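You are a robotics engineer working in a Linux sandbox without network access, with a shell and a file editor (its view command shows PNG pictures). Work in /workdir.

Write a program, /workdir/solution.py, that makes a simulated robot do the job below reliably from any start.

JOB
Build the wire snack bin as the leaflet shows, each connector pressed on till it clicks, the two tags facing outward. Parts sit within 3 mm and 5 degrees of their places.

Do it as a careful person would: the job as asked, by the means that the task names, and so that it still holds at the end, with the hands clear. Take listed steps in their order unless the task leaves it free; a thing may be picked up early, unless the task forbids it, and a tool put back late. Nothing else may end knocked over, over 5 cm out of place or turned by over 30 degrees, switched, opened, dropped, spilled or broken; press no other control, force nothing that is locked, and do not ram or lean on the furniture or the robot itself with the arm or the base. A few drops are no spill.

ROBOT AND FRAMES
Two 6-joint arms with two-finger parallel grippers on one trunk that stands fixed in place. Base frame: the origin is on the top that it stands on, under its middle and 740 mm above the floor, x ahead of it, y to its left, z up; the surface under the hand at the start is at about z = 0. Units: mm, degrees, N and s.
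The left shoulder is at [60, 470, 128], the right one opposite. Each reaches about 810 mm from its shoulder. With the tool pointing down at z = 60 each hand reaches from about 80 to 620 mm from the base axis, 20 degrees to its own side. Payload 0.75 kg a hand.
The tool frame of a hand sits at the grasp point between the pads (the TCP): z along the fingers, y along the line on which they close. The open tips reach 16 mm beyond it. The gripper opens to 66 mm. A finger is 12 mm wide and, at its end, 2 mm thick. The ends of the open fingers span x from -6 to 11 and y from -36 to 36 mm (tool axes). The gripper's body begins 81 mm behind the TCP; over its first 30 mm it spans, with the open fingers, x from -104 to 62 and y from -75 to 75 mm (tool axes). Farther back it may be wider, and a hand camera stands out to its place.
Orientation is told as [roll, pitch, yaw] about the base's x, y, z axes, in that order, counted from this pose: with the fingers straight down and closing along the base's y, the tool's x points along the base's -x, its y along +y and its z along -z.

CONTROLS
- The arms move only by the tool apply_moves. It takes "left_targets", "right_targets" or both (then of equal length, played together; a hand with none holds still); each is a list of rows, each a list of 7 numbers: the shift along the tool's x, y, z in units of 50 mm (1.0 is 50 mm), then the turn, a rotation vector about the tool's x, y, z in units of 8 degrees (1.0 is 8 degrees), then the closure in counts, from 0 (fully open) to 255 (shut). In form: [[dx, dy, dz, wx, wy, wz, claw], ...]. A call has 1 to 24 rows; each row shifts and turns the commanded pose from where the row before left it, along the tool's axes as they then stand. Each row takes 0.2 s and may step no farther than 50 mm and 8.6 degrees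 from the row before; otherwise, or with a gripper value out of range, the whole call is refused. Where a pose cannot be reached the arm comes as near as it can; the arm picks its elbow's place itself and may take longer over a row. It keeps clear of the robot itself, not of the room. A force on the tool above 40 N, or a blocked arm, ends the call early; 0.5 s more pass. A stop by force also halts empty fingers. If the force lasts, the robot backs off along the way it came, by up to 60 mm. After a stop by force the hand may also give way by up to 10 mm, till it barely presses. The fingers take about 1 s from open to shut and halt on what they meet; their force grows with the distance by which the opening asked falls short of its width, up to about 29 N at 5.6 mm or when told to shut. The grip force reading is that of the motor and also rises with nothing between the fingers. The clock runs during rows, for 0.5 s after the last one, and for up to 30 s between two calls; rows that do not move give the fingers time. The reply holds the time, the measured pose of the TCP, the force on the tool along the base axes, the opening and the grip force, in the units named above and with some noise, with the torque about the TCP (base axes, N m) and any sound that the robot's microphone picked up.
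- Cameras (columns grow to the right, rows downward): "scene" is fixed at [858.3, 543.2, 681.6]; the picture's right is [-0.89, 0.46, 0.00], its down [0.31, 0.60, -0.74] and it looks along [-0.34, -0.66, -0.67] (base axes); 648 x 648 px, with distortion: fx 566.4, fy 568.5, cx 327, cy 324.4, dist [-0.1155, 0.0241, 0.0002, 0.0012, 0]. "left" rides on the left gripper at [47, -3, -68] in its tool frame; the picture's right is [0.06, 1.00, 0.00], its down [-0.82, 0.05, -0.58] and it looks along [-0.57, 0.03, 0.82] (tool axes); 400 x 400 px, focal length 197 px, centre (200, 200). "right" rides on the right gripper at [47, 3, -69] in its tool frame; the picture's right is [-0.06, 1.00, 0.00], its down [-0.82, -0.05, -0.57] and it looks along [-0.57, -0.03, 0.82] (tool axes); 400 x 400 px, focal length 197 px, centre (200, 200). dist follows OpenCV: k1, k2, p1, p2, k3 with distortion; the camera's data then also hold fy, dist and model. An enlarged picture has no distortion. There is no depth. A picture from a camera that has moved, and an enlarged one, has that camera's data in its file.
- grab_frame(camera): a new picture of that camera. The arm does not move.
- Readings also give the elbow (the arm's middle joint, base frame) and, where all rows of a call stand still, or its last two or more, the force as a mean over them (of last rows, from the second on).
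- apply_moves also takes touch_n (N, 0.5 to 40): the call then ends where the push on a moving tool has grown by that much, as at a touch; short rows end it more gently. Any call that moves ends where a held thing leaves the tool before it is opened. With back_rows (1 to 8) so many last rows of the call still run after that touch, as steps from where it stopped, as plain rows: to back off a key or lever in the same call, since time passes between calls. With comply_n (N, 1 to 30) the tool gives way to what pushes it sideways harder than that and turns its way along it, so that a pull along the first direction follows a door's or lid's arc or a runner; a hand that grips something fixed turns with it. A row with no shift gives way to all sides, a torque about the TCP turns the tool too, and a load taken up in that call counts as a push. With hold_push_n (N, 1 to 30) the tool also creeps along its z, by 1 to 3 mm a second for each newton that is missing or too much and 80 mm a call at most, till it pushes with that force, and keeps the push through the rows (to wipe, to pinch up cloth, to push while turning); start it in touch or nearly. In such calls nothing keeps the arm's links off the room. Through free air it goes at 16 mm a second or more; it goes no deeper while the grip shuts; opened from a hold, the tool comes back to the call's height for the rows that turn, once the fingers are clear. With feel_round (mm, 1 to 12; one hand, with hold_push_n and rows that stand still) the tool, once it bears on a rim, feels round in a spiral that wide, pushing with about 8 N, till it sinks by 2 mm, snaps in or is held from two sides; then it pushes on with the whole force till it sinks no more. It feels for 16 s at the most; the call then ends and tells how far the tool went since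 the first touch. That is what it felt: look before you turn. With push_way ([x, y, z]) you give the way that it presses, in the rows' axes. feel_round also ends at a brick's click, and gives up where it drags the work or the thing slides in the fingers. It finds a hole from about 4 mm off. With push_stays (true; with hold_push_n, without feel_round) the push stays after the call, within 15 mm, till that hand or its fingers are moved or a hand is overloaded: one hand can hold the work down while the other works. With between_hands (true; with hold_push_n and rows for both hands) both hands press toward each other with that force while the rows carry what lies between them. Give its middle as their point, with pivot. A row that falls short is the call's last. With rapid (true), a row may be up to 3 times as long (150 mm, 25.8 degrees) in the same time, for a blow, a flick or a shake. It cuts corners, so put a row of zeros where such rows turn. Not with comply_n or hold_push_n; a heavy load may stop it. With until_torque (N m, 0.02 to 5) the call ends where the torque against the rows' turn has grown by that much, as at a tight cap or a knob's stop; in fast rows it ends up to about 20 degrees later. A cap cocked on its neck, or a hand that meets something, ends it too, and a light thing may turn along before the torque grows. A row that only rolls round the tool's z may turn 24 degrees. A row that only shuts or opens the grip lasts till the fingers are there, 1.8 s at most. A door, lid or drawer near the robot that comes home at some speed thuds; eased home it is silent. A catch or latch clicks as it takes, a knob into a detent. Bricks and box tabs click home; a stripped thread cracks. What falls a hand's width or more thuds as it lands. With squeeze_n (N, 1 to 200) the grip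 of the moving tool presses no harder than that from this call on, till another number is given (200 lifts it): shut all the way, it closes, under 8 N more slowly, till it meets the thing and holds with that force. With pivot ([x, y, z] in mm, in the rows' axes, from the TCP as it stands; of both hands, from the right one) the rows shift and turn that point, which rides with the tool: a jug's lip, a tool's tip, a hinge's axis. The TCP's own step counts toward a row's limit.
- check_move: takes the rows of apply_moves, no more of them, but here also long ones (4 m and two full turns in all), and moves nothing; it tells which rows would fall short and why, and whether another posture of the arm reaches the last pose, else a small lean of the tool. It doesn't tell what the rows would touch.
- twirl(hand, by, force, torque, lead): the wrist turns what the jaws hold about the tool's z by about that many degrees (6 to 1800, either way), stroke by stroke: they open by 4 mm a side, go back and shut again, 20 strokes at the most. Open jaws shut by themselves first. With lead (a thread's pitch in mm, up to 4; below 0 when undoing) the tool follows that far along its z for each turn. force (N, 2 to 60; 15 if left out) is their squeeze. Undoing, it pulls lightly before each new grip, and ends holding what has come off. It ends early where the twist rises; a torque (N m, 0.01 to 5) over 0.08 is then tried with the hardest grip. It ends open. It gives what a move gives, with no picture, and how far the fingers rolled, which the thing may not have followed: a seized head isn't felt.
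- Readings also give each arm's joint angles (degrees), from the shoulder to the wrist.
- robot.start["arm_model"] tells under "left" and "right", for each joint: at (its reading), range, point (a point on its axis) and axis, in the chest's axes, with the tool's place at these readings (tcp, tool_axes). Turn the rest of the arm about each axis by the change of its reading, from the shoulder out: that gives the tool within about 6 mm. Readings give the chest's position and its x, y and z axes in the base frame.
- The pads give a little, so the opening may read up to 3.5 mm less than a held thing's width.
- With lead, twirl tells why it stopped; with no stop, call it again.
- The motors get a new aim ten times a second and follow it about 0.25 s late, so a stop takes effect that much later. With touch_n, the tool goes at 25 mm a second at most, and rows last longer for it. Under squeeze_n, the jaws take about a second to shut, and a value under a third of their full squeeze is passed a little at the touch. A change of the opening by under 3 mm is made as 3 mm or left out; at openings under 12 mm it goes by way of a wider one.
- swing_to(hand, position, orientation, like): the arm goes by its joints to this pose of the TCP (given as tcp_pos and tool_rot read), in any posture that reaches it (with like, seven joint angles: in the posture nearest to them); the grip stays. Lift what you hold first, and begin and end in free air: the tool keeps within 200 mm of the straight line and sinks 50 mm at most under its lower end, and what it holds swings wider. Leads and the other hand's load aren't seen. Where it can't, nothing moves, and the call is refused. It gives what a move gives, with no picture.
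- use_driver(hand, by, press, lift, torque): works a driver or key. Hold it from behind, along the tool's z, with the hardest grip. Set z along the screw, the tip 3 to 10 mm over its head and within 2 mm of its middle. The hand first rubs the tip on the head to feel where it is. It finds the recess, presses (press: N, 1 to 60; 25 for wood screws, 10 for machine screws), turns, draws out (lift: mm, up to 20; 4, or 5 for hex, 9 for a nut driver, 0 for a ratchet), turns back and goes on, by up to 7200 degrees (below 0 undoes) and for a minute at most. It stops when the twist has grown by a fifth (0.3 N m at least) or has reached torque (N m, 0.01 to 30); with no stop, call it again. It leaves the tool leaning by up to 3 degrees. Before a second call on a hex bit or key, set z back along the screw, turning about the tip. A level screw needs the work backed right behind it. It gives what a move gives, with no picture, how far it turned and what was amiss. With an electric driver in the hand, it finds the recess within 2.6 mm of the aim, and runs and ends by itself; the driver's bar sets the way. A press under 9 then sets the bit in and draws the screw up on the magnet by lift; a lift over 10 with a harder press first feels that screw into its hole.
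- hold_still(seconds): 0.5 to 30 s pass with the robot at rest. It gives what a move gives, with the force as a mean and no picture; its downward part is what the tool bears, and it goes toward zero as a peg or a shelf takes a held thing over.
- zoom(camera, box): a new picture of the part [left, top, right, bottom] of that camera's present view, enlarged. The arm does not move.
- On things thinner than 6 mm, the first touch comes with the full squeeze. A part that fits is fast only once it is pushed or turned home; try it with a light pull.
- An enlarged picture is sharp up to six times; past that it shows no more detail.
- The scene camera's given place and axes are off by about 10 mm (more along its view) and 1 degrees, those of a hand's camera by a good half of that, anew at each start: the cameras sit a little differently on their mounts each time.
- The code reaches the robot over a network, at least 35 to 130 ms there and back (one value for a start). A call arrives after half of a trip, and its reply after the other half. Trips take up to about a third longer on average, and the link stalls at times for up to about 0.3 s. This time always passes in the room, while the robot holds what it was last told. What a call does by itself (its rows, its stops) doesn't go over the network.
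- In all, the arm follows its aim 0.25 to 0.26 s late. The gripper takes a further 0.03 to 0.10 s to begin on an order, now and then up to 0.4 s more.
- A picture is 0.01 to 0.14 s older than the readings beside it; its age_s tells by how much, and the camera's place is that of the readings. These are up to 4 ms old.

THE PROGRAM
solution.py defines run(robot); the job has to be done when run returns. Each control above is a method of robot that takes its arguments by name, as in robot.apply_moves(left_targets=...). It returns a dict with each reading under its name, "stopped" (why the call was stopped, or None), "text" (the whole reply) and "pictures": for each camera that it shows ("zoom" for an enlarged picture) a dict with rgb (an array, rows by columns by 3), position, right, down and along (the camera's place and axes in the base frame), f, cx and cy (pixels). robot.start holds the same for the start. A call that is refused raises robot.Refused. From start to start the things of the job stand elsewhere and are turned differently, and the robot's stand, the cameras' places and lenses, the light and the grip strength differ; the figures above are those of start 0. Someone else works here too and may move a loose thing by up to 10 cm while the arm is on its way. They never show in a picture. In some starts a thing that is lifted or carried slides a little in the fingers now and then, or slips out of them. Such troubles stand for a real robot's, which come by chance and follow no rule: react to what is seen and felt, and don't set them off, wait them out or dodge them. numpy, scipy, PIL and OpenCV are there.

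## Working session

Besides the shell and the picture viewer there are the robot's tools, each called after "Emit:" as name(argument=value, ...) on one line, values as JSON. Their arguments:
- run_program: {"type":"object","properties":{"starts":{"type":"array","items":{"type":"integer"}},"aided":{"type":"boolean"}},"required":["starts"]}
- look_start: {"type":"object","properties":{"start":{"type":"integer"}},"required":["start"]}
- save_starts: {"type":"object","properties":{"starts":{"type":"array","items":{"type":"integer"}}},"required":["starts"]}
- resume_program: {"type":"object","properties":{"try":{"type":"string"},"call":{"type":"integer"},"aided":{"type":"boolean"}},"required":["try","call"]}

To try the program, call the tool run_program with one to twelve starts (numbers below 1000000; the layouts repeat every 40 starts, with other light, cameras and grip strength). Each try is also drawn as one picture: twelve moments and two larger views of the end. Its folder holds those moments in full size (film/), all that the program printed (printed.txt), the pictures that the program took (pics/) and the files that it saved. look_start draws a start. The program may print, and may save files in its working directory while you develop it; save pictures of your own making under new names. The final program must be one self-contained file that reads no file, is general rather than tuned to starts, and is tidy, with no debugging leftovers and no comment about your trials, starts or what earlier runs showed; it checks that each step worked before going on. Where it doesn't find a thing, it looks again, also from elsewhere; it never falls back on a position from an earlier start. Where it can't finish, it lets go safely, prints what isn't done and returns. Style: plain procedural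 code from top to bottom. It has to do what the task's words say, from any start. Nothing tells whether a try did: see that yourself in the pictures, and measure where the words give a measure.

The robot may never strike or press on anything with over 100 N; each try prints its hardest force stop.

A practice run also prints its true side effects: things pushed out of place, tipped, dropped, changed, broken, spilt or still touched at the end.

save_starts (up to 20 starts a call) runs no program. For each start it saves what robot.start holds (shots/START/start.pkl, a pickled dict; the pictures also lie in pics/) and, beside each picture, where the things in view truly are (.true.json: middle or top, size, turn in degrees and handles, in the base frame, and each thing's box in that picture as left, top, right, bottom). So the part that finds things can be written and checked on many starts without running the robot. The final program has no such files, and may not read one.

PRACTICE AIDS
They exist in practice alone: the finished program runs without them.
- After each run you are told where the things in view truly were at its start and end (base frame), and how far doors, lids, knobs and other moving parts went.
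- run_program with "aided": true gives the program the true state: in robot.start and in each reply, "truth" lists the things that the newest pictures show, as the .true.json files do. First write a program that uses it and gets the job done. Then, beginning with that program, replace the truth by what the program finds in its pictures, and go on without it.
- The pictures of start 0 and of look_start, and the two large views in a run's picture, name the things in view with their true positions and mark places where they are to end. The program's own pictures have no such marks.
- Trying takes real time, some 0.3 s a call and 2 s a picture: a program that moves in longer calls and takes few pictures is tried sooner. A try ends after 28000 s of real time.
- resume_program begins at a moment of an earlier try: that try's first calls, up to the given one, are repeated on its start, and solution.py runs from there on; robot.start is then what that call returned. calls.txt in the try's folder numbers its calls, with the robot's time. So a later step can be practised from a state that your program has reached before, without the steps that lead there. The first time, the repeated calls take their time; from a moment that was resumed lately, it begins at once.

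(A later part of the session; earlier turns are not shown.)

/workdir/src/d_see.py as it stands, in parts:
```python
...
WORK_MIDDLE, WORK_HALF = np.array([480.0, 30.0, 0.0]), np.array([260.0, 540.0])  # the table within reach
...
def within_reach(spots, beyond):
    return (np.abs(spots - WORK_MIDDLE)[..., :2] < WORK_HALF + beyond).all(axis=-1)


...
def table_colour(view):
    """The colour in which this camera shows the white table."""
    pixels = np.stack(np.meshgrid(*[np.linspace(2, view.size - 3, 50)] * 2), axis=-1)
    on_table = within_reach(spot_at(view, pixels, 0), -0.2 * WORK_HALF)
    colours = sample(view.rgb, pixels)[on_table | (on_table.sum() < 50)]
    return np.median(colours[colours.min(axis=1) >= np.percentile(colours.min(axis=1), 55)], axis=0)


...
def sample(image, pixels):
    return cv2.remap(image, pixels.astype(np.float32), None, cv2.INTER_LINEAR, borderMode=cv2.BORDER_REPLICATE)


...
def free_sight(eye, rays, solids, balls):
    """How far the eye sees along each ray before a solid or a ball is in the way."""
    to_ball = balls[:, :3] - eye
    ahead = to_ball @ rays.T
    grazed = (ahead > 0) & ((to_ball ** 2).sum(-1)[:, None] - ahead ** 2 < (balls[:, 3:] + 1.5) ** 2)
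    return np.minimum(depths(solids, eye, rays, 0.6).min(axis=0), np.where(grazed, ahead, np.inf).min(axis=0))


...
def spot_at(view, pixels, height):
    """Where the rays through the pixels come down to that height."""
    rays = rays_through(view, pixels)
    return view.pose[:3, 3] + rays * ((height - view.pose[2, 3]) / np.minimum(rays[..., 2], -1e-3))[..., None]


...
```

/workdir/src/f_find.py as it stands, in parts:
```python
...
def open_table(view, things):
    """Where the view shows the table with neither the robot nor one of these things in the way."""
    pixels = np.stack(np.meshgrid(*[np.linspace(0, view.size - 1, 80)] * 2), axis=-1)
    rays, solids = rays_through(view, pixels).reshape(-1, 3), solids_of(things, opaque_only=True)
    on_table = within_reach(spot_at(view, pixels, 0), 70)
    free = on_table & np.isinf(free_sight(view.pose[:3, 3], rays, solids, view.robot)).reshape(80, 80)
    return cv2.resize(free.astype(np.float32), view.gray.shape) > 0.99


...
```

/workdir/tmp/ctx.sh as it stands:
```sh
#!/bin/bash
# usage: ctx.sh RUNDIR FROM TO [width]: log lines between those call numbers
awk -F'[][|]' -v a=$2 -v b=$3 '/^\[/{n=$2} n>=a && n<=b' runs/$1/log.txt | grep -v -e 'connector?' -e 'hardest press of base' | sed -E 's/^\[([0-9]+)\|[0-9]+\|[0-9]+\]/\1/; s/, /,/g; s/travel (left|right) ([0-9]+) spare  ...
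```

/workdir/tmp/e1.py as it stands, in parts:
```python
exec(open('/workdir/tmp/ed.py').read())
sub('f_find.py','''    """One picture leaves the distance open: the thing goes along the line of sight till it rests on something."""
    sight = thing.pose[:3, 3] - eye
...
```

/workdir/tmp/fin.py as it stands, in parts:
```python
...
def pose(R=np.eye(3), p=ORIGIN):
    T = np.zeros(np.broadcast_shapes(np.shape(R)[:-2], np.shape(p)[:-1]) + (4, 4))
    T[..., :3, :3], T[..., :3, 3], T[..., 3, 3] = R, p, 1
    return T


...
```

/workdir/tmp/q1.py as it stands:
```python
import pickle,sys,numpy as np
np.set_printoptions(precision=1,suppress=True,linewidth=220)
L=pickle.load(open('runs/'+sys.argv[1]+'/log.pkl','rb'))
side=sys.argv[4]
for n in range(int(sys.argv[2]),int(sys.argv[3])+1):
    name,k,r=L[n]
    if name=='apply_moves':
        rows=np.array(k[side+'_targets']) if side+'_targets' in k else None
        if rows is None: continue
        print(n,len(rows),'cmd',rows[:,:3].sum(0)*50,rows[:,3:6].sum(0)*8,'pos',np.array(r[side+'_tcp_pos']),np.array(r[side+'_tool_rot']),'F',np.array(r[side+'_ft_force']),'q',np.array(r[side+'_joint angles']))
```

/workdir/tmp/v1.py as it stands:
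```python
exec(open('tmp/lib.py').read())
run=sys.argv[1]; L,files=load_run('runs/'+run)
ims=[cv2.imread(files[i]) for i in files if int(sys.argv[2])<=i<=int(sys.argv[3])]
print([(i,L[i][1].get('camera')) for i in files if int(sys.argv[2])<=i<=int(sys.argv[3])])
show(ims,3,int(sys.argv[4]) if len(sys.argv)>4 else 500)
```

```bash
cd /workdir && python3 tmp/v1.py 040_start63 1151 1157 500; python3 tmp/q1.py 040_start63 1157 1170 left | cut -c1-200;  python3 tmp/q1.py 040_start63 1190 1199 left | cut -c1-200; tmp/ctx.sh 040_start63 1230 1330 170 | grep -v "match\|flips\|stops so far.*N'\]$" | head -50
```

```text
[(1152, 'left'), (1153, 'scene'), (1155, 'left'), (1156, 'scene'), (1157, 'right')]
1158 3 cmd [ 0.6  1.2 33.7] [-1.7 -1.4  0.6] pos [337.5 259.1  33. ] [  1.9 -27.5  54.1] F [ 0.9 -0.5  1.8] q [ 51.7  15.5   0.  114.  -29.   63.7 122.3]
1159 2 cmd [ 0.6 -0.3  6.4] [ 0.2 -0.3 -0.2] pos [339.2 260.4  26.3] [  1.7 -28.3  54.3] F [-0.6 -0.5  1.1] q [ 51.7  16.5   0.  114.3 -30.1  62.9 123.5]
1160 2 cmd [-1.   0.3  5.9] [0.1 0.5 0.1] pos [340.  263.   21.4] [  1.6 -27.7  54.4] F [-0.2 -0.2  0.6] q [ 51.1  16.7   0.  115.1 -30.1  61.5 123.5]
1161 2 cmd [-1.4 -0.7  5.9] [ 0.  -0.2 -0.2] pos [343.5 266.9  17.7] [  1.5 -27.7  54.5] F [-0.4 -0.3  0.8] q [ 50.3  17.1   0.  115.5 -30.5  60.4 123.5]
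1162 2 cmd [1.2 0.3 4.3] [-0.1 -0.2  0.1] pos [343.5 266.7  15.7] [  1.6 -28.   53.8] F [-3.9  1.1 11.6] q [ 50.5  17.4   0.  115.7 -31.1  60.1 123.5]
1163 2 cmd [ 0.5 -1.1  1.5] [-0.2  0.3 -0.8] pos [343.5 266.6  15.6] [  1.6 -28.   53.7] F [-5.4  0.9 17.7] q [ 50.5  17.4   0.  115.6 -31.1  60.1 123.5]
1164 2 cmd [ 0.  -0.9  1.8] [-0.2  0.1 -0.7] pos [343.6 266.5  15.5] [  1.7 -28.1  53.6] F [-6.3  2.2 19.3] q [ 50.6  17.4   0.  115.6 -31.1  60.2 123.4]
1165 2 cmd [-0.1  1.1  2.8] [-0.4  0.2 -0.7] pos [343.7 266.5  15.5] [  1.7 -28.1  53.6] F [-9.1  4.  25. ] q [ 50.6  17.5   0.  115.6 -31.1  60.2 123.4]
1166 2 cmd [-0.1  1.2  2.8] [-0.4  0.2 -0.7] pos [343.7 266.4  15.5] [  1.7 -28.1  53.6] F [-9.2  2.3 27.5] q [ 50.5  17.5   0.  115.5 -31.1  60.2 123.4]
1167 2 cmd [-0.1  0.8  2.5] [-0.3  0.2 -0.7] pos [343.9 266.5  15.4] [  1.7 -27.9  53.9] F [-8.9  1.5 35.2] q [ 50.4  17.5   0.  115.5 -30.9  60.2 123.4]
1168 2 cmd [-0.2  0.3  2.1] [-0.1 -0.1 -0.4] pos [344.  266.5  15.4] [  1.7 -27.9  54. ] F [-10.3   0.8  39. ] q [ 50.4  17.5   0.  115.5 -30.9  60.2 123.5]
1169 2 cmd [0.1 0.6 2.1] [-0.1  0.  -0.4] pos [343.5 266.7  15.6] [  1.8 -28.   53.9] F [-2.6  0.4  5.6] q [ 50.5  17.5   0.  115.5 -30.9  60.3 123.4]
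1191 3 cmd [-0.4  2.  31.4] [-1.9 -0.4  0.4] pos [336.5 256.5  35.4] [  1.8 -27.5  54.3] F [ 1.1 -0.3  1.8] q [ 52.1  15.4   0.  113.6 -28.7  64.3 122.4]
1192 2 cmd [-0.7  0.2 10. ] [-0.1 -0.2  0.1] pos [338.  262.6  27. ] [  2.  -27.8  54.2] F [ 0.7 -0.6  1.3] q [ 51.4  16.1   0.  114.7 -29.6  62.8 123. ]
1193 2 cmd [ 0.5 -3.7 -2.1] [0.2 0.3 0. ] pos [338.4 263.6  24.8] [  2.6 -27.9  53.6] F [-1.6  1.5  0.7] q [ 51.2  16.5   0.  114.7 -29.6  62.7 122.5]
1194 2 cmd [-1.3 -3.5 -9. ] [ 1.3  0.5 -0.7] pos [339.3 262.1  25.2] [  2.3 -27.6  53.6] F [ 1.8  0.5 -3.3] q [ 51.2  16.5   0.  114.5 -29.5  62.5 122.4]
1195 2 cmd [ 0.7  2.1 13.9] [-0.9 -0.5 -0. ] pos [344.3 261.6  22.5] [  1.  -27.3  54.7] F [0.4 0.8 0.7] q [ 50.6  16.8   0.  114.5 -29.9  61.1 123.1]
1196 2 cmd [-0.   3.5  6.6] [-0.8 -0.5  0.4] pos [343.  265.1  15.8] [  2.1 -28.1  54.3] F [-0.3  0.8  0.4] q [ 50.6  17.9   0.  114.8 -30.5  61.1 123.6]
1197 2 cmd [-4.  -1.7 -3.1] [ 1.2  0.6 -0.3] pos [342.8 265.3  16. ] [  1.6 -27.9  54.2] F [ 2.4 -4.5  1.7] q [ 50.6  17.5   0.  115.3 -30.7  60.4 123.7]
1198 2 cmd [0.5 1.3 6.8] [-0.9  0.   0.2] pos [342.8 265.1  15.9] [  1.6 -27.7  53.8] F [-1.1 -3.4  7.8] q [ 50.6  17.4   0.  115.5 -30.7  60.2 123.3]
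1199 2 cmd [-1.5 -2.   2. ] [-0.2  0.  -0.6] pos [342.9 265.   15.8] [  1.7 -27.6  53.7] F [-3.3 -3.1 11.4] q [ 50.5  17.4   0.  115.5 -30.6  60.1 123.2]
1234 travel left 1 5.67 [350.0,500.0,290.0,180.0,40.0,112.0]
1239 search floor scene 5 616.55 0.97 [486.4,53.6,1.1,0.1,0.2,-153.3]
1240 search board scene 5 20.08 0.43 [531.0,355.6,3.3,0.3,0.0,-0.8]
1242 floor place 0.65 [0.0,0.0,0.0,0.0,0.0,0.0] [486.4,53.6,1.1,0.1,0.2,-153.3]
1242   vantage 112 3.74 3.74
1242 travel left 1 13.02 [314.5,245.2,148.0,156.7,-25.9,107.6]
1245 tag? salty [[1.04,[365.4,275.0,3.1,-91.7,0.9,142.3]],[0.97,[364.5,274.3,7.5,109.9,-1.4,-37.7]],[0.96,[365.6,275.0,3.0,89.2,1.7,141.9]]]
1245   inspected tag True [365.4,275.0,3.1,-91.7,0.9,142.3] ['off',[4.4,1.0,-1.9],'yaw',142.34,143.0,'tilt',91.71,90]
1245 plan tag cost 9.61 of 266 [[365.4,275.0,6.1,-91.7,0.9,142.3],['left',87,[0.0,-13.5,4.1,180.0,-75.0,90.0]],[335.0,210.0,5.5,-90.0,0.0,-30.0],['left',77,[0.0,-12.1,26.
1245 STEP pick tag left
1245 travel left 1 13.54 [354.1,261.7,59.6,-179.1,16.7,-127.4]
1249   seen tag 136 0.76 [365.1,274.5,3.6,-89.7,0.8,142.1] ['off',[4.1,0.5,-1.4],'yaw',142.14,143.0,'tilt',89.66,90]
1249   farther tag 3 -0.76
1263   TEXT apply_moves ['stops so far: 2,the hardest at 50 N','stopped in row 1 (left hand): the force on the tool passed its limit at 50 N (the readings are from after 
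1264 SETBACK the left arm was stopped: stopped in row 1 (left hand): the force on the tool passed its limit at 50 N (the readings are from after the stop); the commanded 
1264 CHECKPOINT setback
1269 travel left 1 16.0 [350.0,500.0,290.0,180.0,40.0,112.0]
1274 search floor scene 5 614.61 0.97 [486.4,53.6,1.1,0.1,0.2,-153.3]
1275 search board scene 5 24.58 0.47 [530.6,355.3,2.7,0.2,0.2,-0.9]
1277   vantage 104 4.05 4.05
1277 travel left 1 14.78 [321.6,191.4,142.4,145.0,-13.5,167.3]
1280 tag? salty [[1.04,[363.6,276.2,3.9,-89.2,0.6,142.2]],[0.97,[363.9,276.5,4.9,108.1,-0.3,-38.0]],[0.96,[362.9,275.1,5.6,91.9,0.7,142.0]]]
1280   inspected tag True [363.6,276.2,3.9,-89.2,0.6,142.2] ['off',[3.6,1.2,-1.1],'yaw',142.24,143.0,'tilt',89.19,90]
1280 plan tag cost 10.12 of 266 [[363.6,276.2,5.4,-89.2,0.6,142.2],['left',95,[0.0,-13.5,-4.1,0.0,-75.0,-90.0]],['right',3,[-20.7,0.0,20.5,180.0,-60.0,0.0]],['left',59,[1
1280 STEP pick tag left
1280 travel left 1 3.0 [373.3,289.6,60.7,-179.4,-15.8,-127.9]
1284   seen tag 114 0.63 [363.4,274.1,4.5,-90.7,-0.0,142.3] ['off',[3.4,-0.9,-0.5],'yaw',142.3,143.0,'tilt',90.68,90]
1284   farther tag 3 -0.7
1292   shut 43.4 for 43 [-0.9,0.2,0.4]
1295 plan tag cost 8.04 of 265 [['left',95,[0.0,-13.1,-4.5,0.0,-75.0,-90.0]],['right',0,[-21.7,0.0,18.1,180.0,75.0,180.0]],['left',56,[14.6,0.0,25.2,180.0,-15.0,180.0]],[
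1295 STEP hand over tag left
1295 travel left 2 6.19 [431.1,5.6,299.1,-143.5,40.4,-160.6]
1296   vantage 170 2.91 2.91
1296 travel right 2 23.81 [204.5,-45.5,380.7,100.2,-37.2,112.1]
1301   trials 8 [[184.44,179,0.65],[166.19,134,0.81],[153.31,161,0.61]] grip change [1.0,1.2,-4.2,-0.7,-0.3,0.4] [[-0.0,0.0,-0.0],[-0.5,2.6,-3.7],[1.6,3.5,2.8]]
1301   seen tag 179 0.65 [442.5,2.5,291.7,-152.2,27.6,83.8] ['off',[1.5,-1.5,0.7],'yaw',83.81,84.0,'tilt',141.65,141]
1301 travel right 3 2.15 [421.2,-65.5,298.6,-120.5,-61.3,14.0]
1307   trials 8 [[175.54,208,0.65],[145.3,160,0.76],[136.44,230,0.56]] grip change [0.1,0.3,1.5,0.3,-0.1,0.2] [[-0.0,-0.0,-0.0],[-3.7,5.3,-2.5],[1.7,2.1,2.6],[-0.4,1.1,0.
1307   seen tag 208 0.65 [442.9,1.7,290.1,-152.0,27.8,83.7] ['off',[1.9,-2.3,-0.9],'yaw',83.69,85.0,'tilt',141.39,141]
1314   shut 9.9 for 10 [-0.8,-0.6,0.9]
1318 travel left 1 0.45 [350.0,500.0,290.0,180.0,40.0,112.0]
1321 plan tag cost 4.52 of 265 [['right',0,[-21.6,-0.0,20.1,180.0,75.0,180.0]],['left',56,[14.6,0.0,25.2,180.0,-15.0,180.0]],[402.1,81.3,114.9,0.1,0.2,-153.3]]
1321 STEP hand over tag right
1321 travel right 1 38.0 [428.1,-8.6,315.6,-146.6,39.9,-67.1]
1323   vantage 170 3.25 3.06
1323 travel left 1 38.0 [452.0,113.0,388.9,132.2,-4.6,13.6]
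1327   trials 8 [[178.12,138,0.75],[123.6,163,0.56],[117.38,161,0.52]] grip change [0.8,0.4,1.6,1.7,-1.5,-3.6] [[-0.0,-0.0,0.0],[-2.6,-1.7,-2.6],[0.5,0.9,0.1]]
1327   seen tag 138 0.75 [435.5,1.6,289.3,-27.7,24.1,74.1] ['off',[0.5,-1.4,-0.7],'yaw',74.07,77.0,'tilt',36.05,38]
1327 travel left 1 19.96 [418.3,57.2,334.1,-147.9,-37.1,-114.6]
```

View /workdir/tmp/a.png

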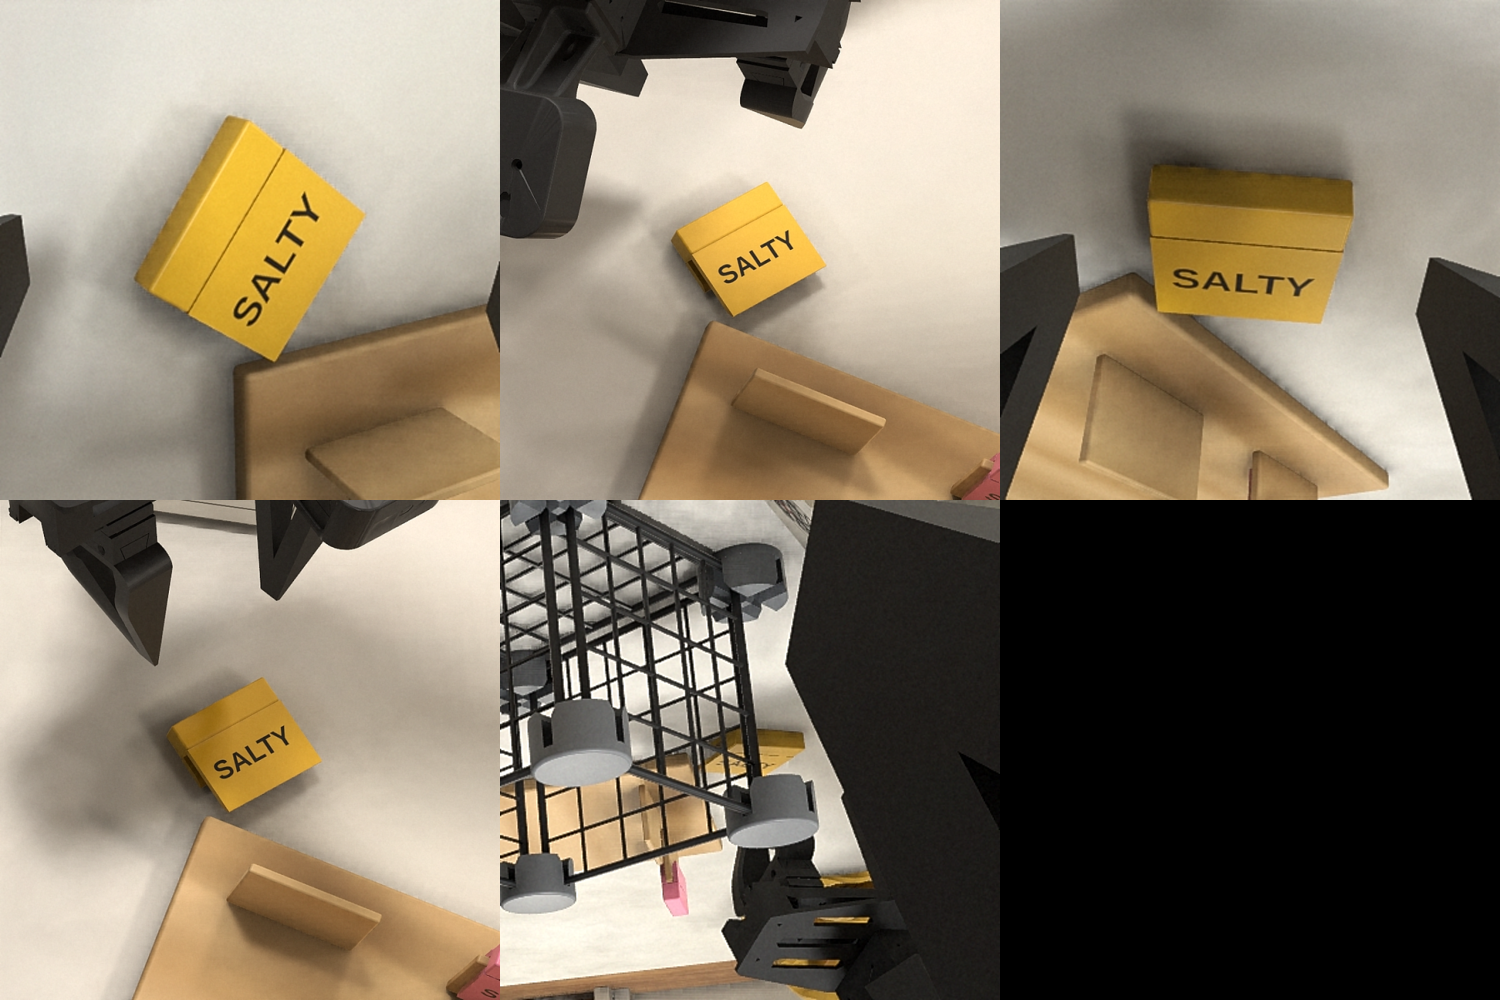

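```bash
cd /workdir && cat src/c_arm.py
```

```text
# ------------------------------------------------------------------ moving the arms
# arm.q holds the true joint angles (reading plus calibrated offset), arm.aim the angles commanded.

STIFFNESS = np.radians([130.0, 250.0, 230.0, 70.0, 70.0, 70.0])  # N m for a degree
FULL_OPENING = 66.0


class Setback(Exception):
    """A step did not work; the text says what was amiss."""


def read_pose(reply, side):
    turned = Rotation.from_euler("xyz", reply[side + "_tool_rot"], degrees=True)
    return pose(turned.as_matrix() @ TOOL_DOWN, reply[side + "_tcp_pos"])


def camera_pose(picture):
    u, _, vt = np.linalg.svd(np.array([picture["right"], picture["down"], picture["along"]], float).T)
    return pose(u @ vt, picture["position"])


def new_arm(start, side):
    tool = read_pose(start, side)
    mount = inverse(tool) @ camera_pose(start["pictures"][side])
    read = joints_for(side, tool, np.delete(start[side + "_joint angles"], 2))
    return SimpleNamespace(side=side, offset=np.zeros(6), q=read, tool=tool, aim=read, slack=np.zeros(6),
                           told_mount=mount, mount=mount, opening=FULL_OPENING, width=FULL_OPENING,
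                           force=np.zeros(3), held=None, grip=None)


def take_in(room, reply):
    """Notes a reply's readings; what a hand holds goes with it."""
    for side, arm in room.arms.items():
        like = np.delete(reply[side + "_joint angles"], 2)
        read = joints_for(side, read_pose(reply, side), like)
        if not np.abs(read - like).max() < 3:
            read = like
        arm.q = read + arm.offset
        arm.tool = forward(side, arm.q)
        arm.width = reply[side + "_gripper_width"]
        arm.force = np.array(reply.get(side + "_mean force", reply[side + "_ft_force"]))
        if arm.held is not None:
            arm.held.pose = arm.tool @ arm.grip
    room.clicks += any(sound in reply["text"].lower() for sound in ("snap", "click"))


def give(side, q):
    """How far each joint sags under the arm's weight, and how far friction lets it lag, in degrees."""
    sag = 0.0028 * np.linalg.norm((chain(side, q)[1][3] - SHOULDER[side])[:2])
    return np.array([0, sag, 0.45, 0, 0, 0]), np.array([0.15, 0.25 + 0.5 * sag, 0.27, 0.1, 0.15, 0.12])


def aim_for(arm, q, slack):
    sag, lag = give(arm.side, q)
    return q - arm.offset - sag + slack * lag


def strain(arm):
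    """The part of the command that neither sag nor friction accounts for."""
    return arm.aim - aim_for(arm, arm.q, arm.slack)


def resync(room, arm):
    """Makes the robot's commanded pose and ours the same again, where the arm now stands."""
    arm.aim, arm.slack = aim_for(arm, arm.q, 0), np.zeros(6)
    T = forward(arm.side, arm.aim)
    angles = Rotation.from_matrix(T[:3, :3] @ TOOL_DOWN).as_euler("xyz", degrees=True)
    try:
        take_in(room, room.robot.swing_to(hand=arm.side, position=T[:3, 3].tolist(), orientation=angles.tolist(),
                                          like=np.insert(arm.aim, 2, 0).tolist()))
    except room.robot.Refused:
        arm.aim = arm.q - arm.offset


def play(room, arm, aims, rest=1):
    """Sends the command through a list of joint angles, then lets `rest` rows pass."""
    claw = float(round(255 * (1 - arm.opening / FULL_OPENING)))
    rows, before, start = [], arm.q, arm.aim
    for aim in aims:
        line = forward(arm.side, np.linspace(arm.aim, aim, 13))
        far, wide = apart(line[:-1], line[1:])
        count = math.ceil(max(12 * far.max() / 40, 12 * wide.max() / 8, np.abs(aim - arm.aim).max() / 9, 0.5))
        line = forward(arm.side, np.linspace(arm.aim, aim, count + 1))
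        steps = step_of(inverse(line[:-1]) @ line[1:]) / TO_RADIANS / [50, 50, 50, 8, 8, 8]
        rows += [step + [claw] for step in steps.tolist()]
        arm.aim = aim
    rows += [[0.0] * 6 + [claw]] * rest
    for first in range(0, len(rows), 24):
        reply = room.robot.apply_moves(**{arm.side + "_targets": rows[first:first + 24]})
        take_in(room, reply)
        if reply["stopped"]:
            resync(room, arm)
            raise Setback(f"the {arm.side} arm was stopped: {reply['stopped']}")
    taken_up = (arm.aim - start) - (arm.q - before)
    arm.slack = np.clip(arm.slack + taken_up / give(arm.side, arm.q)[1], -1, 1)


def follow(room, arm, path, keep=1.0, rest=1):
    """Leads the arm through true joint angles, making up for sag and friction.
    With keep = 1 the error that is left over from the last move is made up for as well."""
    extra, slack, last, aims = keep * strain(arm), arm.slack, arm.q, []
    for q in path:
        way = q - last
        slack = slack + (np.sign(way) - slack) * np.minimum(np.abs(way) / 0.08, np.where(np.abs(way) > 1, 1, 0.75))
        aims.append(aim_for(arm, q, slack) + extra)
        last = q
    before = arm.q
    play(room, arm, aims, rest)
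    arm.slack = np.where(np.abs(arm.q - before) > 0.5, slack, arm.slack)


def line_to(arm, T):
    """Joint angles along the straight line from the tool's pose to T."""
    far, wide = apart(arm.tool, T)
    count = math.ceil(max(far / 20, wide / 6, 0.5))
    stops = [blend(arm.tool, T, (i + 1) / count) for i in range(count)]
    return [joints_for(arm.side, within_reach(arm.side, stop), arm.q) for stop in stops]


def glide(room, arm, T, rest=1):
    path = line_to(arm, T)
    follow(room, arm, path, keep=1.0 if len(path) < 3 else 0.0, rest=rest)


def miss(arm, T, point):
    """From where the tool-frame `point` is to where it would be with the tool at T."""
    return carry(T, point) - carry(arm.tool, point)


def settle(room, arm, T, way, point=(0, 0, 0), across=0.6, along=2.0, tries=7):
    """Corrects the pose till the tool-frame `point` is within `across` mm of the line through its goal."""
    for _ in range(tries):
        off = miss(arm, T, point)
        if np.linalg.norm(np.cross(off, way)) < across and abs(off @ way) < along and apart(arm.tool, T)[1] < 0.6:
            return
        glide(room, arm, T)


def stretch(arm, since):
    """How far (base axes, mm) the command has run ahead of the tool since the strain was `since`."""
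    return jacobian(arm.side, arm.q)[:3] @ np.radians(strain(arm) - since)


def ease_to(room, arm, T, way, point=(0, 0, 0), step=3.0, near=0.7, limit=9.0):
    """Goes to T along `way` in short, corrected steps, till it is there or held up; gives the mm still to go."""
    free = strain(arm)
    for _ in range(int(miss(arm, T, point) @ way / step) + 9):
        left = miss(arm, T, point) @ way
        if left < near or np.linalg.norm(stretch(arm, free)) > limit:
            break
        glide(room, arm, shift(*(-way * max(left - step, 0))) @ T)
    return miss(arm, T, point) @ way


def relax(room, arm):
    """Takes the push off whatever the tool bears on."""
    play(room, arm, [aim_for(arm, arm.q, 0)])
    arm.slack = np.zeros(6)


def push(room, arm, T, force, aside):
    """One step toward pushing down with that force, the tool turned as in T; a skating tip goes back by `aside`."""
    J = jacobian(arm.side, arm.q)
    lacking = arm.force * [0.4, 0.4, 1] - force * EZ
    lacking *= min(1.0, 5.0 / max(length(lacking), 1e-6))
    twist = np.r_[aside * (1 - 1 / max(length(aside), 1)), 0, turn_vector(T[:3, :3] @ arm.tool[:3, :3].T)]
    change = J[:3].T @ lacking / 1000 / STIFFNESS + 0.7 * np.degrees(np.linalg.solve(J, twist))
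    play(room, arm, [arm.aim + change], rest=2)


def set_fingers(room, arm, opening):
    rows = 2 + math.ceil(abs(opening - arm.width) / 13)
    arm.opening = opening
    play(room, arm, [], rest=rows)
```

```bash
cd /workdir && python3 - <<'E'
import re
for f in ('d_see.py','f_find.py'):
    s=open('src/'+f).read()
    s=s.replace('''    on_table = within_reach(spot_at(view, pixels, 0), -0.2 * WORK_HALF)
    colours = sample(view.rgb, pixels)[on_table | (on_table.sum() < 50)]''','''    inner = on_table(spot_at(view, pixels, 0), -0.2 * WORK_HALF)
    colours = sample(view.rgb, pixels)[inner | (inner.sum() < 50)]''')
    s=s.replace('''    on_table = within_reach(spot_at(view, pixels, 0), 70)
    free = on_table & np.isinf(free_sight(view.pose[:3, 3], rays, solids, view.robot)).reshape(80, 80)
    return cv2.resize(free.astype(np.float32), view.gray.shape) > 0.99''','''    free = np.isinf(free_sight(view.pose[:3, 3], rays, solids, view.robot)).reshape(80, 80)
    return cv2.resize((free & on_table(spot_at(view, pixels, 0), 70)).astype(np.float32), view.gray.shape) > 0.99''')
    s=s.replace('within_reach(','on_table(')
    open('src/'+f,'w').write(s)
E
grep -n "on_table\|within_reach" src/*.py | cut -c1-150; cat src/h_plan.py
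```

```text
src/a_geom.py:169:def within_reach(side, T):
src/c_arm.py:118:    return [joints_for(arm.side, within_reach(arm.side, stop), arm.q) for stop in stops]
src/d_see.py:11:def on_table(spots, beyond):
src/d_see.py:51:    inner = on_table(spot_at(view, pixels, 0), -0.2 * WORK_HALF)
src/f_find.py:126:                if shown > 30 and share > 0.68 and on_table(connector.pose[:3, 3], 20):
src/f_find.py:135:    return cv2.resize((free & on_table(spot_at(view, pixels, 0), 70)).astype(np.float32), view.gray.shape) > 0.99
src/f_find.py:263:    fitting = (areas > 200) & (areas < 3200) & on_table(spots, 40)

# ------------------------------------------------------------------ choosing grasps
# A part gets to its seat by a chain of holds (an arm and a grasp). From one hold to the next it is
# handed over in the air or put down on the table.

LIFT, HOVER, BACK_OFF, PRESS_GAP = 34.0, 22.0, 45.0, 8.0
PAD = 6.5  # from the TCP to the middle of the pads
DROP = {"grid": 0.0, "connector": 6.0, "tag": 3.0}  # how far above its seat a part is let go


def grasp(R, point, depth, opening, width, cost=0.0, sink=0.0):
    """Both ways round of the pinch that has the tool's point (0, 0, depth) at `point` of the part.
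    The hand goes `sink` deeper if nothing holds it up."""
    return [(pose(R @ about(2, flip), point) @ shift(z=-depth), opening, width, cost, sink) for flip in (0, 180)]


def grid_grasps():
    """In the grid's plane the fingers reach past the frame and pinch a thin wire.
    Square to it they pinch the frame, with one fingertip in a cell."""
    ways = []
    for edge in about(1, (0, 90, 180, 270)):
        for x, tilt in itertools.product((-33.6, -11.2, 11.2, 33.6), range(-60, 61, 15)):
            ways += grasp(edge @ about(1, tilt) @ TOOL_DOWN, edge @ (x, 0, 43), PAD, 22, 1.8,
                          abs(x) / 120 + (tilt / 90) ** 2)
        for x, tilt, face in itertools.product((-22.4, 0, 22.4), (-34, -17, 0, 17, 34), (-90, 90)):
            ways += grasp(edge @ about(0, face) @ about(1, tilt) @ TOOL_DOWN, edge @ (x, 0, 56), 15.2 + abs(tilt) / 9,
                          20, 3.0, 1.2 + abs(x) / 120 + (tilt / 50) ** 2, 5 + abs(tilt) / 17)
    return ways


def connector_grasps():
    """Across the body between its slots: from above, and from the side or from below if it has fallen over."""
    return [way for corner in (45, 135, 225, 315) for aside in (-30, -12, 0, 12, 30)
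            for tilt in (0, 15, 28, 40, 50, 58, 90, 125, 145, 165, 180)
            for way in grasp(about(2, corner + aside) @ about(1, -tilt) @ TOOL_DOWN, (0, 0, 3 * np.sign(90 - tilt)), 10,
                             48, 34.8, abs(aside) / 40 + min(tilt / 60, 1) ** 4)[:1 + (35 < tilt < 150)]]


def tag_grasps():
    """Across the bar's thickness; across the width, at the bar or in the middle; across the length."""
    ways = [way for x in (-12, 0, 12) for tilt in range(-75, 76, 15)
            for way in grasp(about(1, tilt) @ TOOL_DOWN, (x, 0, 15.5), 10, 24, 10, abs(x) / 60 + (tilt / 110) ** 2)]
    for lean in range(-30, 136, 15):
        R = about(0, lean) @ about(2, 90) @ TOOL_DOWN
        y = 3.5 - 6 * abs(R[2, 2]) if lean > 20 else 0
        ways += grasp(R, (0, y, 10.5 + 6 * abs(R[1, 2])), 16, 56, 43, 0.4)
        ways += grasp(R, (0, y, 0), 16, 56, 43, 0.3) if lean > 40 else []
    for swing in range(-45, 46, 15):
        y = 3.5 - 6 * abs(math.sin(math.radians(swing)))
        ways += grasp(about(2, swing) @ about(0, -90), (0, y, 0), 16, 54, 41, 0.5)
    return ways


def presses():
    """The shut fingers with their lowest corner a little above a point."""
    ways = []
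    for heading, tilt, flip in itertools.product(range(0, 360, 10), range(6, 61, 6), (0, 180)):
        corner = shift(6 if flip == 0 else -6, 0, 16)
        cost = (tilt / 50) ** 2 + 2 * (tilt > 45)  # a finger that lies so flat skates on the connector
        ways.append((tool_pose(PRESS_GAP * EZ, heading, tilt) @ spin(2, flip) @ inverse(corner), 0, 0, cost, 0))
    return ways


def airy_costs(room, side, tools):
    """How hard it is for an arm to hold its tool at these poses, high above the table, and to back off from there."""
    q = joints_for(side, np.stack([tools, tools @ shift(z=-BACK_OFF)]))
    down_and_inward = (tools[..., 2, 2] < 0.1) & (SIGN[side] * tools[..., 1, 2] > 0)
    cost = np.where(down_and_inward, posture_cost(q).max(axis=0), np.inf)
    fair = np.isfinite(cost)
    links = arm_balls(side, q[:, fair], PALM[-4:])
    cost[fair] += crowding(gaps(solids_of(things_of(room, "leaflet")), links).min(axis=(0, 2)) / 4)
    return cost


def meeting_costs(room, grasps):
    """For each grasp of the left hand and each of the right: the cost of handing over, and where to meet."""
    y, yaw, lean, roll = every((-60, 0, 60), (70, 90, 110, 250, 270, 290), (-25, 0, 25), range(0, 360, 30))
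    meetings = pose(about(2, yaw) @ about(0, lean) @ about(1, roll), (440, 0, 290) + np.outer(y, EY))
    left, right = (airy_costs(room, side, meetings[:, None] @ grasps.pose) for side in SIDES)
    best = np.array([np.argmin(column[:, None] + right, axis=0) for column in left.T])
    cost = left[best, np.arange(len(best))[:, None]] + right[best, np.arange(len(best))]
    fingers = moved_balls(grasps.pose, grasps.hand[:, :-len(PALM):2])
    palms = [moved_balls(grasps.pose @ shift(z=-back), grasps.hand[:, -len(PALM):])
             for back in np.linspace(0, BACK_OFF, 3)]
    standing, passing = np.hstack([fingers, palms[0]]), np.hstack([fingers, *palms])
    crowded = np.zeros_like(cost)
    for own, row, fair in zip(passing, crowded, np.isfinite(cost) | np.isfinite(cost.T)):
        row[fair] = crowding(gap_between(standing[fair], own).min(axis=1, initial=99) / 5)
    return cost + np.maximum(crowded, crowded.T), meetings[best]


def grasps_for(room, kind):
    """The grasps of a kind of part, or the presses; the palms are made bigger to keep their distance."""
    if kind not in room.grasps:
        listed = {"grid": grid_grasps, "connector": connector_grasps, "tag": tag_grasps, "press": presses}[kind]()
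        poses, openings, widths, costs, sinks = map(np.array, zip(*listed))
        hands = np.array([hand_balls(opening) for opening in openings])
        hands[:, -len(PALM):, 3] += 12 if kind == "press" else 5
        grasps = SimpleNamespace(pose=poses, opening=openings, width=widths, cost=costs, sink=sinks, hand=hands)
        if kind != "press":
            far_away = shift(1000, 0, 1000)
            palms = moved_balls(far_away @ poses, hands[:, -len(PALM):])
            grasps.cost[gaps(solids_of([new_thing(kind, far_away)]), palms).min(axis=1) < 0] = np.inf
            grasps.swap, grasps.meeting = meeting_costs(room, grasps)
        room.grasps[kind] = grasps
    return room.grasps[kind]


def crowding(gap):
    """The cost of working with so small a gap."""
    return np.where(gap > 0.8, 2 * np.maximum(1 - gap / 7, 0) ** 2, np.inf)


def ways_at(tools, rise):
    """The tool's poses at a part, lifted from there and backed off from there."""
    return np.stack([tools, shift(z=rise) @ tools, tools @ shift(z=-BACK_OFF)])


def reach_costs(side, tools, rise):
    q = joints_for(side, ways_at(tools, rise))
    cost = posture_cost(q)
    return np.where(np.abs(q - q[0]).max(axis=(0, -1)) < 45, 0.7 * cost[0] + 0.3 * cost.max(axis=0), np.inf)


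def best_hold(room, grasps, places, rise, leave_out=(), limit=np.inf):
    """The cheapest of the grasps that serves at all these places: its cost, the arm and its number."""
    tools, best = np.array(places)[:, None] @ grasps.pose, (limit, None, None)
    for arm in room.arms.values():
        cost = reach_costs(arm.side, tools, rise).max(axis=0) + grasps.cost
        cost += room.chance.uniform(0, room.unrest, len(cost))
        for some in np.array_split(np.argsort(cost), len(cost) // 12):
            some = some[cost[some] < best[0]]
            if len(some):
                q = joints_for(arm.side, ways_at(tools[:, some], rise))
                gap = clearance(room, arm, q, grasps.hand[some], leave_out, False).min(axis=(0, 1))
                total = cost[some] + crowding(gap)
                if total.min() < best[0]:
                    best = (total.min(), arm, some[np.argmin(total)])
    return best


def rests_for(room, thing):
    """Where a connector or a tag may wait for another grasp: on a free part of the table, a connector also on a
    free seat. Gives pairs of a pose and the seat, if it is one."""
    if thing.kind == "grid":
        return []
    step, turns, lying = (30, (0, 30, 60), shift(z=10)) if thing.kind == "connector" else \
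        (45, range(0, 360, 30), shift(z=5.5) @ spin(0, -90))
    x, y = every(range(290, 590, step), range(-240, 480, step))
    around = solids_of(others(room, thing))
    free = np.all([gaps(around, np.c_[x, y, 0 * x + z, 0 * x], table=False) > 42 for z in (8, 70)], axis=0)
    rests = [(shift(*spot) @ spin(2, turned) @ lying, None) for spot in np.c_[x, y][free] for turned in turns]
    return rests + [(shift(z=DROP[thing.kind]) @ room.floor.pose @ seat.place, seat) for seat in room.seats
                    if seat.kind == thing.kind == "connector" and part_on(room, seat) is None]


def cheapest_chain(cost, swap, source, sinks):
    """The nodes of the cheapest chain, and its cost. The first nodes are the holds, the others the places."""
    count = len(swap)
    places, holds = np.nonzero(np.isfinite(cost))
    left, right = np.nonzero(np.isfinite(swap))
    weights = np.r_[cost[places, holds] + 0.8, swap[left, right] + 1.5]
    ends = np.r_[places + 2 * count, left], np.r_[holds, right + count]
    graph = coo_matrix((weights, ends), shape=(len(cost) + 2 * count,) * 2)
    totals, before = dijkstra(graph.tocsr(), False, source, return_predecessors=True)
    nodes = [sinks[np.argmin(totals[sinks])]]
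    while before[nodes[0]] >= 0:
        nodes.insert(0, before[nodes[0]])
    return nodes, totals[nodes[-1]]


def clear_chain(room, thing, grasps, places, rises, source, sinks):
    """The cheapest chain whose holds have room at their places. Room is worked out only where a chain leads;
    a hold that is taken already may do with a little less."""
    count, tools = len(grasps.pose), places[:, None] @ grasps.pose
    cost = np.array([np.hstack([reach_costs(side, row, rise) + grasps.cost for side in SIDES])
                     for row, rise in zip(tools, rises)])
    failures = 0.7 * np.bincount([node for kind, node in room.failed if kind == thing.kind], minlength=2 * count)
    cost += room.chance.uniform(0, room.unrest / 2, cost.shape) + failures
    swap, checked = grasps.swap + failures[:count, None] + failures[count:], set()
    while True:
        nodes, total = cheapest_chain(cost, swap, source, 2 * count + sinks)
        visits = {(max(pair) - 2 * count, min(pair) // count)
                  for pair in zip(nodes, nodes[1:]) if max(pair) >= 2 * count}
        if visits <= checked:
            return nodes, total
        for place, hand in visits - checked:
            row = cost[place, hand * count:(hand + 1) * count]
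            fair = np.isfinite(row)
            q = joints_for(SIDES[hand], ways_at(tools[place, fair], rises[place]))
            gap = clearance(room, room.arms[SIDES[hand]], q, grasps.hand[fair], [thing], False).min(axis=0)
            leeway = 0.8 * room.unrest + 2.2 * (hand * count + np.flatnonzero(fair) == source)
            row[fair] += crowding(np.maximum(gap, np.minimum(gap + leeway, 0.9)))
        checked |= visits


def hold_of(grasps, arm, number):
    return SimpleNamespace(arm=arm, tool=grasps.pose[number], opening=grasps.opening[number],
                           width=grasps.width[number], sink=grasps.sink[number])


def plan(room, thing, seat):
    """The next step on the cheapest way of bringing the thing to its seat."""
    grasps, holder = SimpleNamespace(**vars(grasps_for(room, thing.kind))), holder_of(room, thing)
    arms, count, drop = list(room.arms.values()), len(grasps.pose), DROP[thing.kind]
    goals = [(T, seat) for T in shift(z=drop) @ room.floor.pose @ seat.place @ thing.shape.alike]
    source = 2 * count + len(goals)
    if holder:
        nearest = np.argmin(sum(apart(grasps.pose, inverse(holder.grip))) + grasps.cost)
        grasps.pose = grasps.pose.copy()
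        grasps.pose[nearest] = inverse(holder.grip)
        source = nearest + count * arms.index(holder)
    shifts = np.stack(every(np.arange(-4.5, 5, 1.5), np.arange(-4.5, 5, 1.5), np.arange(0, 16, 0.75)), axis=1)
    stops = goals + ([] if holder else [(first_free(room, thing, shifts[np.argsort(length(shifts))]), None)])
    for with_rests in (False, True):
        stops += rests_for(room, thing) if with_rests else []
        rises = [HOVER - drop] * len(goals) + [LIFT] * (len(stops) - len(goals))
        places = np.array([T for T, _ in stops])
        nodes, total = clear_chain(room, thing, grasps, places, rises, source, np.arange(len(goals)))
        if total < (3.0 if holder else 4.5):
            break
    log("plan", thing.kind, "cost", total, "of", len(stops), [(SIDES[n // count], int(n % count), brief(grasps.pose[n % count])) if n < 2 * count else brief(stops[n - 2 * count][0]) for n in nodes])
    if not np.isfinite(total):
        raise Setback(f"no grasp brings the {thing.kind} to its place")
    step, *later = [hold_of(grasps, arms[node // count], node % count) for node in nodes if node < 2 * count]
    step.node = nodes[holder is None]
    if holder is None:
        step.action = "pick"
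    elif nodes[1] < 2 * count:
        step.action, step.next, step.node = "hand over", later[0], nodes[1]
        step.place = grasps.meeting[min(nodes[:2]), max(nodes[:2]) - count]
    else:
        step.place, step.seat = stops[nodes[1] - 2 * count]
        step.action = "fit" if step.seat else "put down"
    return step


def beside_bin(room):
    return [thing for thing in others(room, room.floor) if thing.seat is None]


def in_order(room, T):
    """The seats by the leaflet's steps, with the floor at T. Within a step the filled ones come first, then the grid
    in the very middle, then the seats that are farthest from the board."""
    board = things_of(room, "board")[0].pose[:3, 3]
    return sorted(room.seats, key=lambda seat: (seat.stage, part_on(room, seat) is None, seat.place[:2, 3].any(),
                                                -length(carry(T, seat.place[:3, 3]) - board)))


def building_cost(room, T, limit):
    """How hard the open seats are to reach with the floor at T; it stops counting at the limit."""
    seats = in_order(room, T)
    parts = [new_thing(seat.kind, T @ seat.place) for seat in seats]
    around, total = beside_bin(room) + [new_thing("floor", T)], 0.0
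    for number in sorted(range(len(parts)), key=lambda number: -abs(parts[number].pose[0, 3] - 470)):
        trial, part = SimpleNamespace(**{**vars(room), "things": around + parts[:number]}), parts[number]
        if part_on(room, seats[number]) is None:
            cost, arm, _ = best_hold(trial, grasps_for(room, part.kind), [shift(z=DROP[part.kind]) @ part.pose],
                                     HOVER - DROP[part.kind], limit=math.sqrt(limit - total))
            if arm is None:
                return np.inf
            total += cost ** 2
    return total


def hemming_cost(room, poses):
    """After setbacks: how much the bin, at each of the poses, would hem in the loose parts that are due next."""
    cost = np.zeros(len(poses))
    for kind in [seat.kind for seat in room.seats if part_on(room, seat) is None][:1]:
        for thing in things_of(room, kind):
            if thing.base is None and holder_of(room, thing) is None:
                beyond = np.abs(carry(inverse(poses), thing.pose[:3, 3])[:, :2]) - (143, 80)
                cost += np.maximum(1 - length(np.maximum(beyond, 0)) / 80, 0) ** 2
    return 20 * room.unrest * (cost - cost.min())


def handle_for(room, goal):
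    """The best hold, on a foot or on a connector that has clicked, for sliding the floor to the goal, or None."""
    grasps, start = grasps_for(room, "connector"), room.floor.pose
    handles = [shift(x, y, 12) for x, y in FEET] + [part.seat.place for part in room.things if part.clicked]
    options = [best_hold(room, grasps, [start @ handle, goal @ handle], 10) for handle in handles]
    best = np.argmin([option[0] + abs(handle[0, 3]) / 200 for option, handle in zip(options, handles)])
    _, arm, number = options[best]
    if arm is None:
        return None
    hold = hold_of(grasps, arm, number)
    hold.tool = handles[best] @ hold.tool
    return hold


def place_for_floor(room):
    """Where the floor is to stand for the work, which way its front is to be, and the hold for sliding it there."""
    start = room.floor.pose
    x, y, turned = every(range(-90, 61, 15), range(-60, 61, 20), range(-60, 61, 12))
    goals = pose(about(2, turned) @ start[:3, :3], start[:3, 3] + np.c_[x, y, 0 * x])
    far = np.hypot(x, y)
    moved = far + np.abs(turned) > 0
    effort = 3 * moved + far / 20 + np.abs(turned) / 12 + 7 * ((far > 45) | (np.abs(turned) > 25))
    effort += hemming_cost(room, goals) + np.where(moved & (handle_for(room, start) is None), np.inf, 0)
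    solids, feet = solids_of(beside_bin(room)), room.floor.shape.balls
    flips = spin(2, (0,) if any(thing.seat for thing in room.things) else (0, 180))
    least_gap = min(gaps(solids, moved_balls(start, feet), table=False).min() - 1, 12)
    least, best = 200.0, None
    for number in np.argsort(effort):
        way = np.array([blend(start, goals[number], share) for share in (0.25, 0.5, 0.75, 1)])
        if effort[number] < least and gaps(solids, moved_balls(way, feet), table=False).min() > least_gap:
            for flip in flips:
                cost = effort[number] + building_cost(room, goals[number] @ flip, least - effort[number])
                hold = handle_for(room, goals[number]) if moved[number] and cost < least else None
                if cost < least and (hold or not moved[number]):
                    least, best = cost, (goals[number], flip, hold)
    if best is None:
        raise Setback("there is no place at which the hands reach all of the bin")
    log("floor place", least, step_of(inverse(start) @ best[0]) / TO_RADIANS, brief(best[0] @ best[1]))
    return best
```

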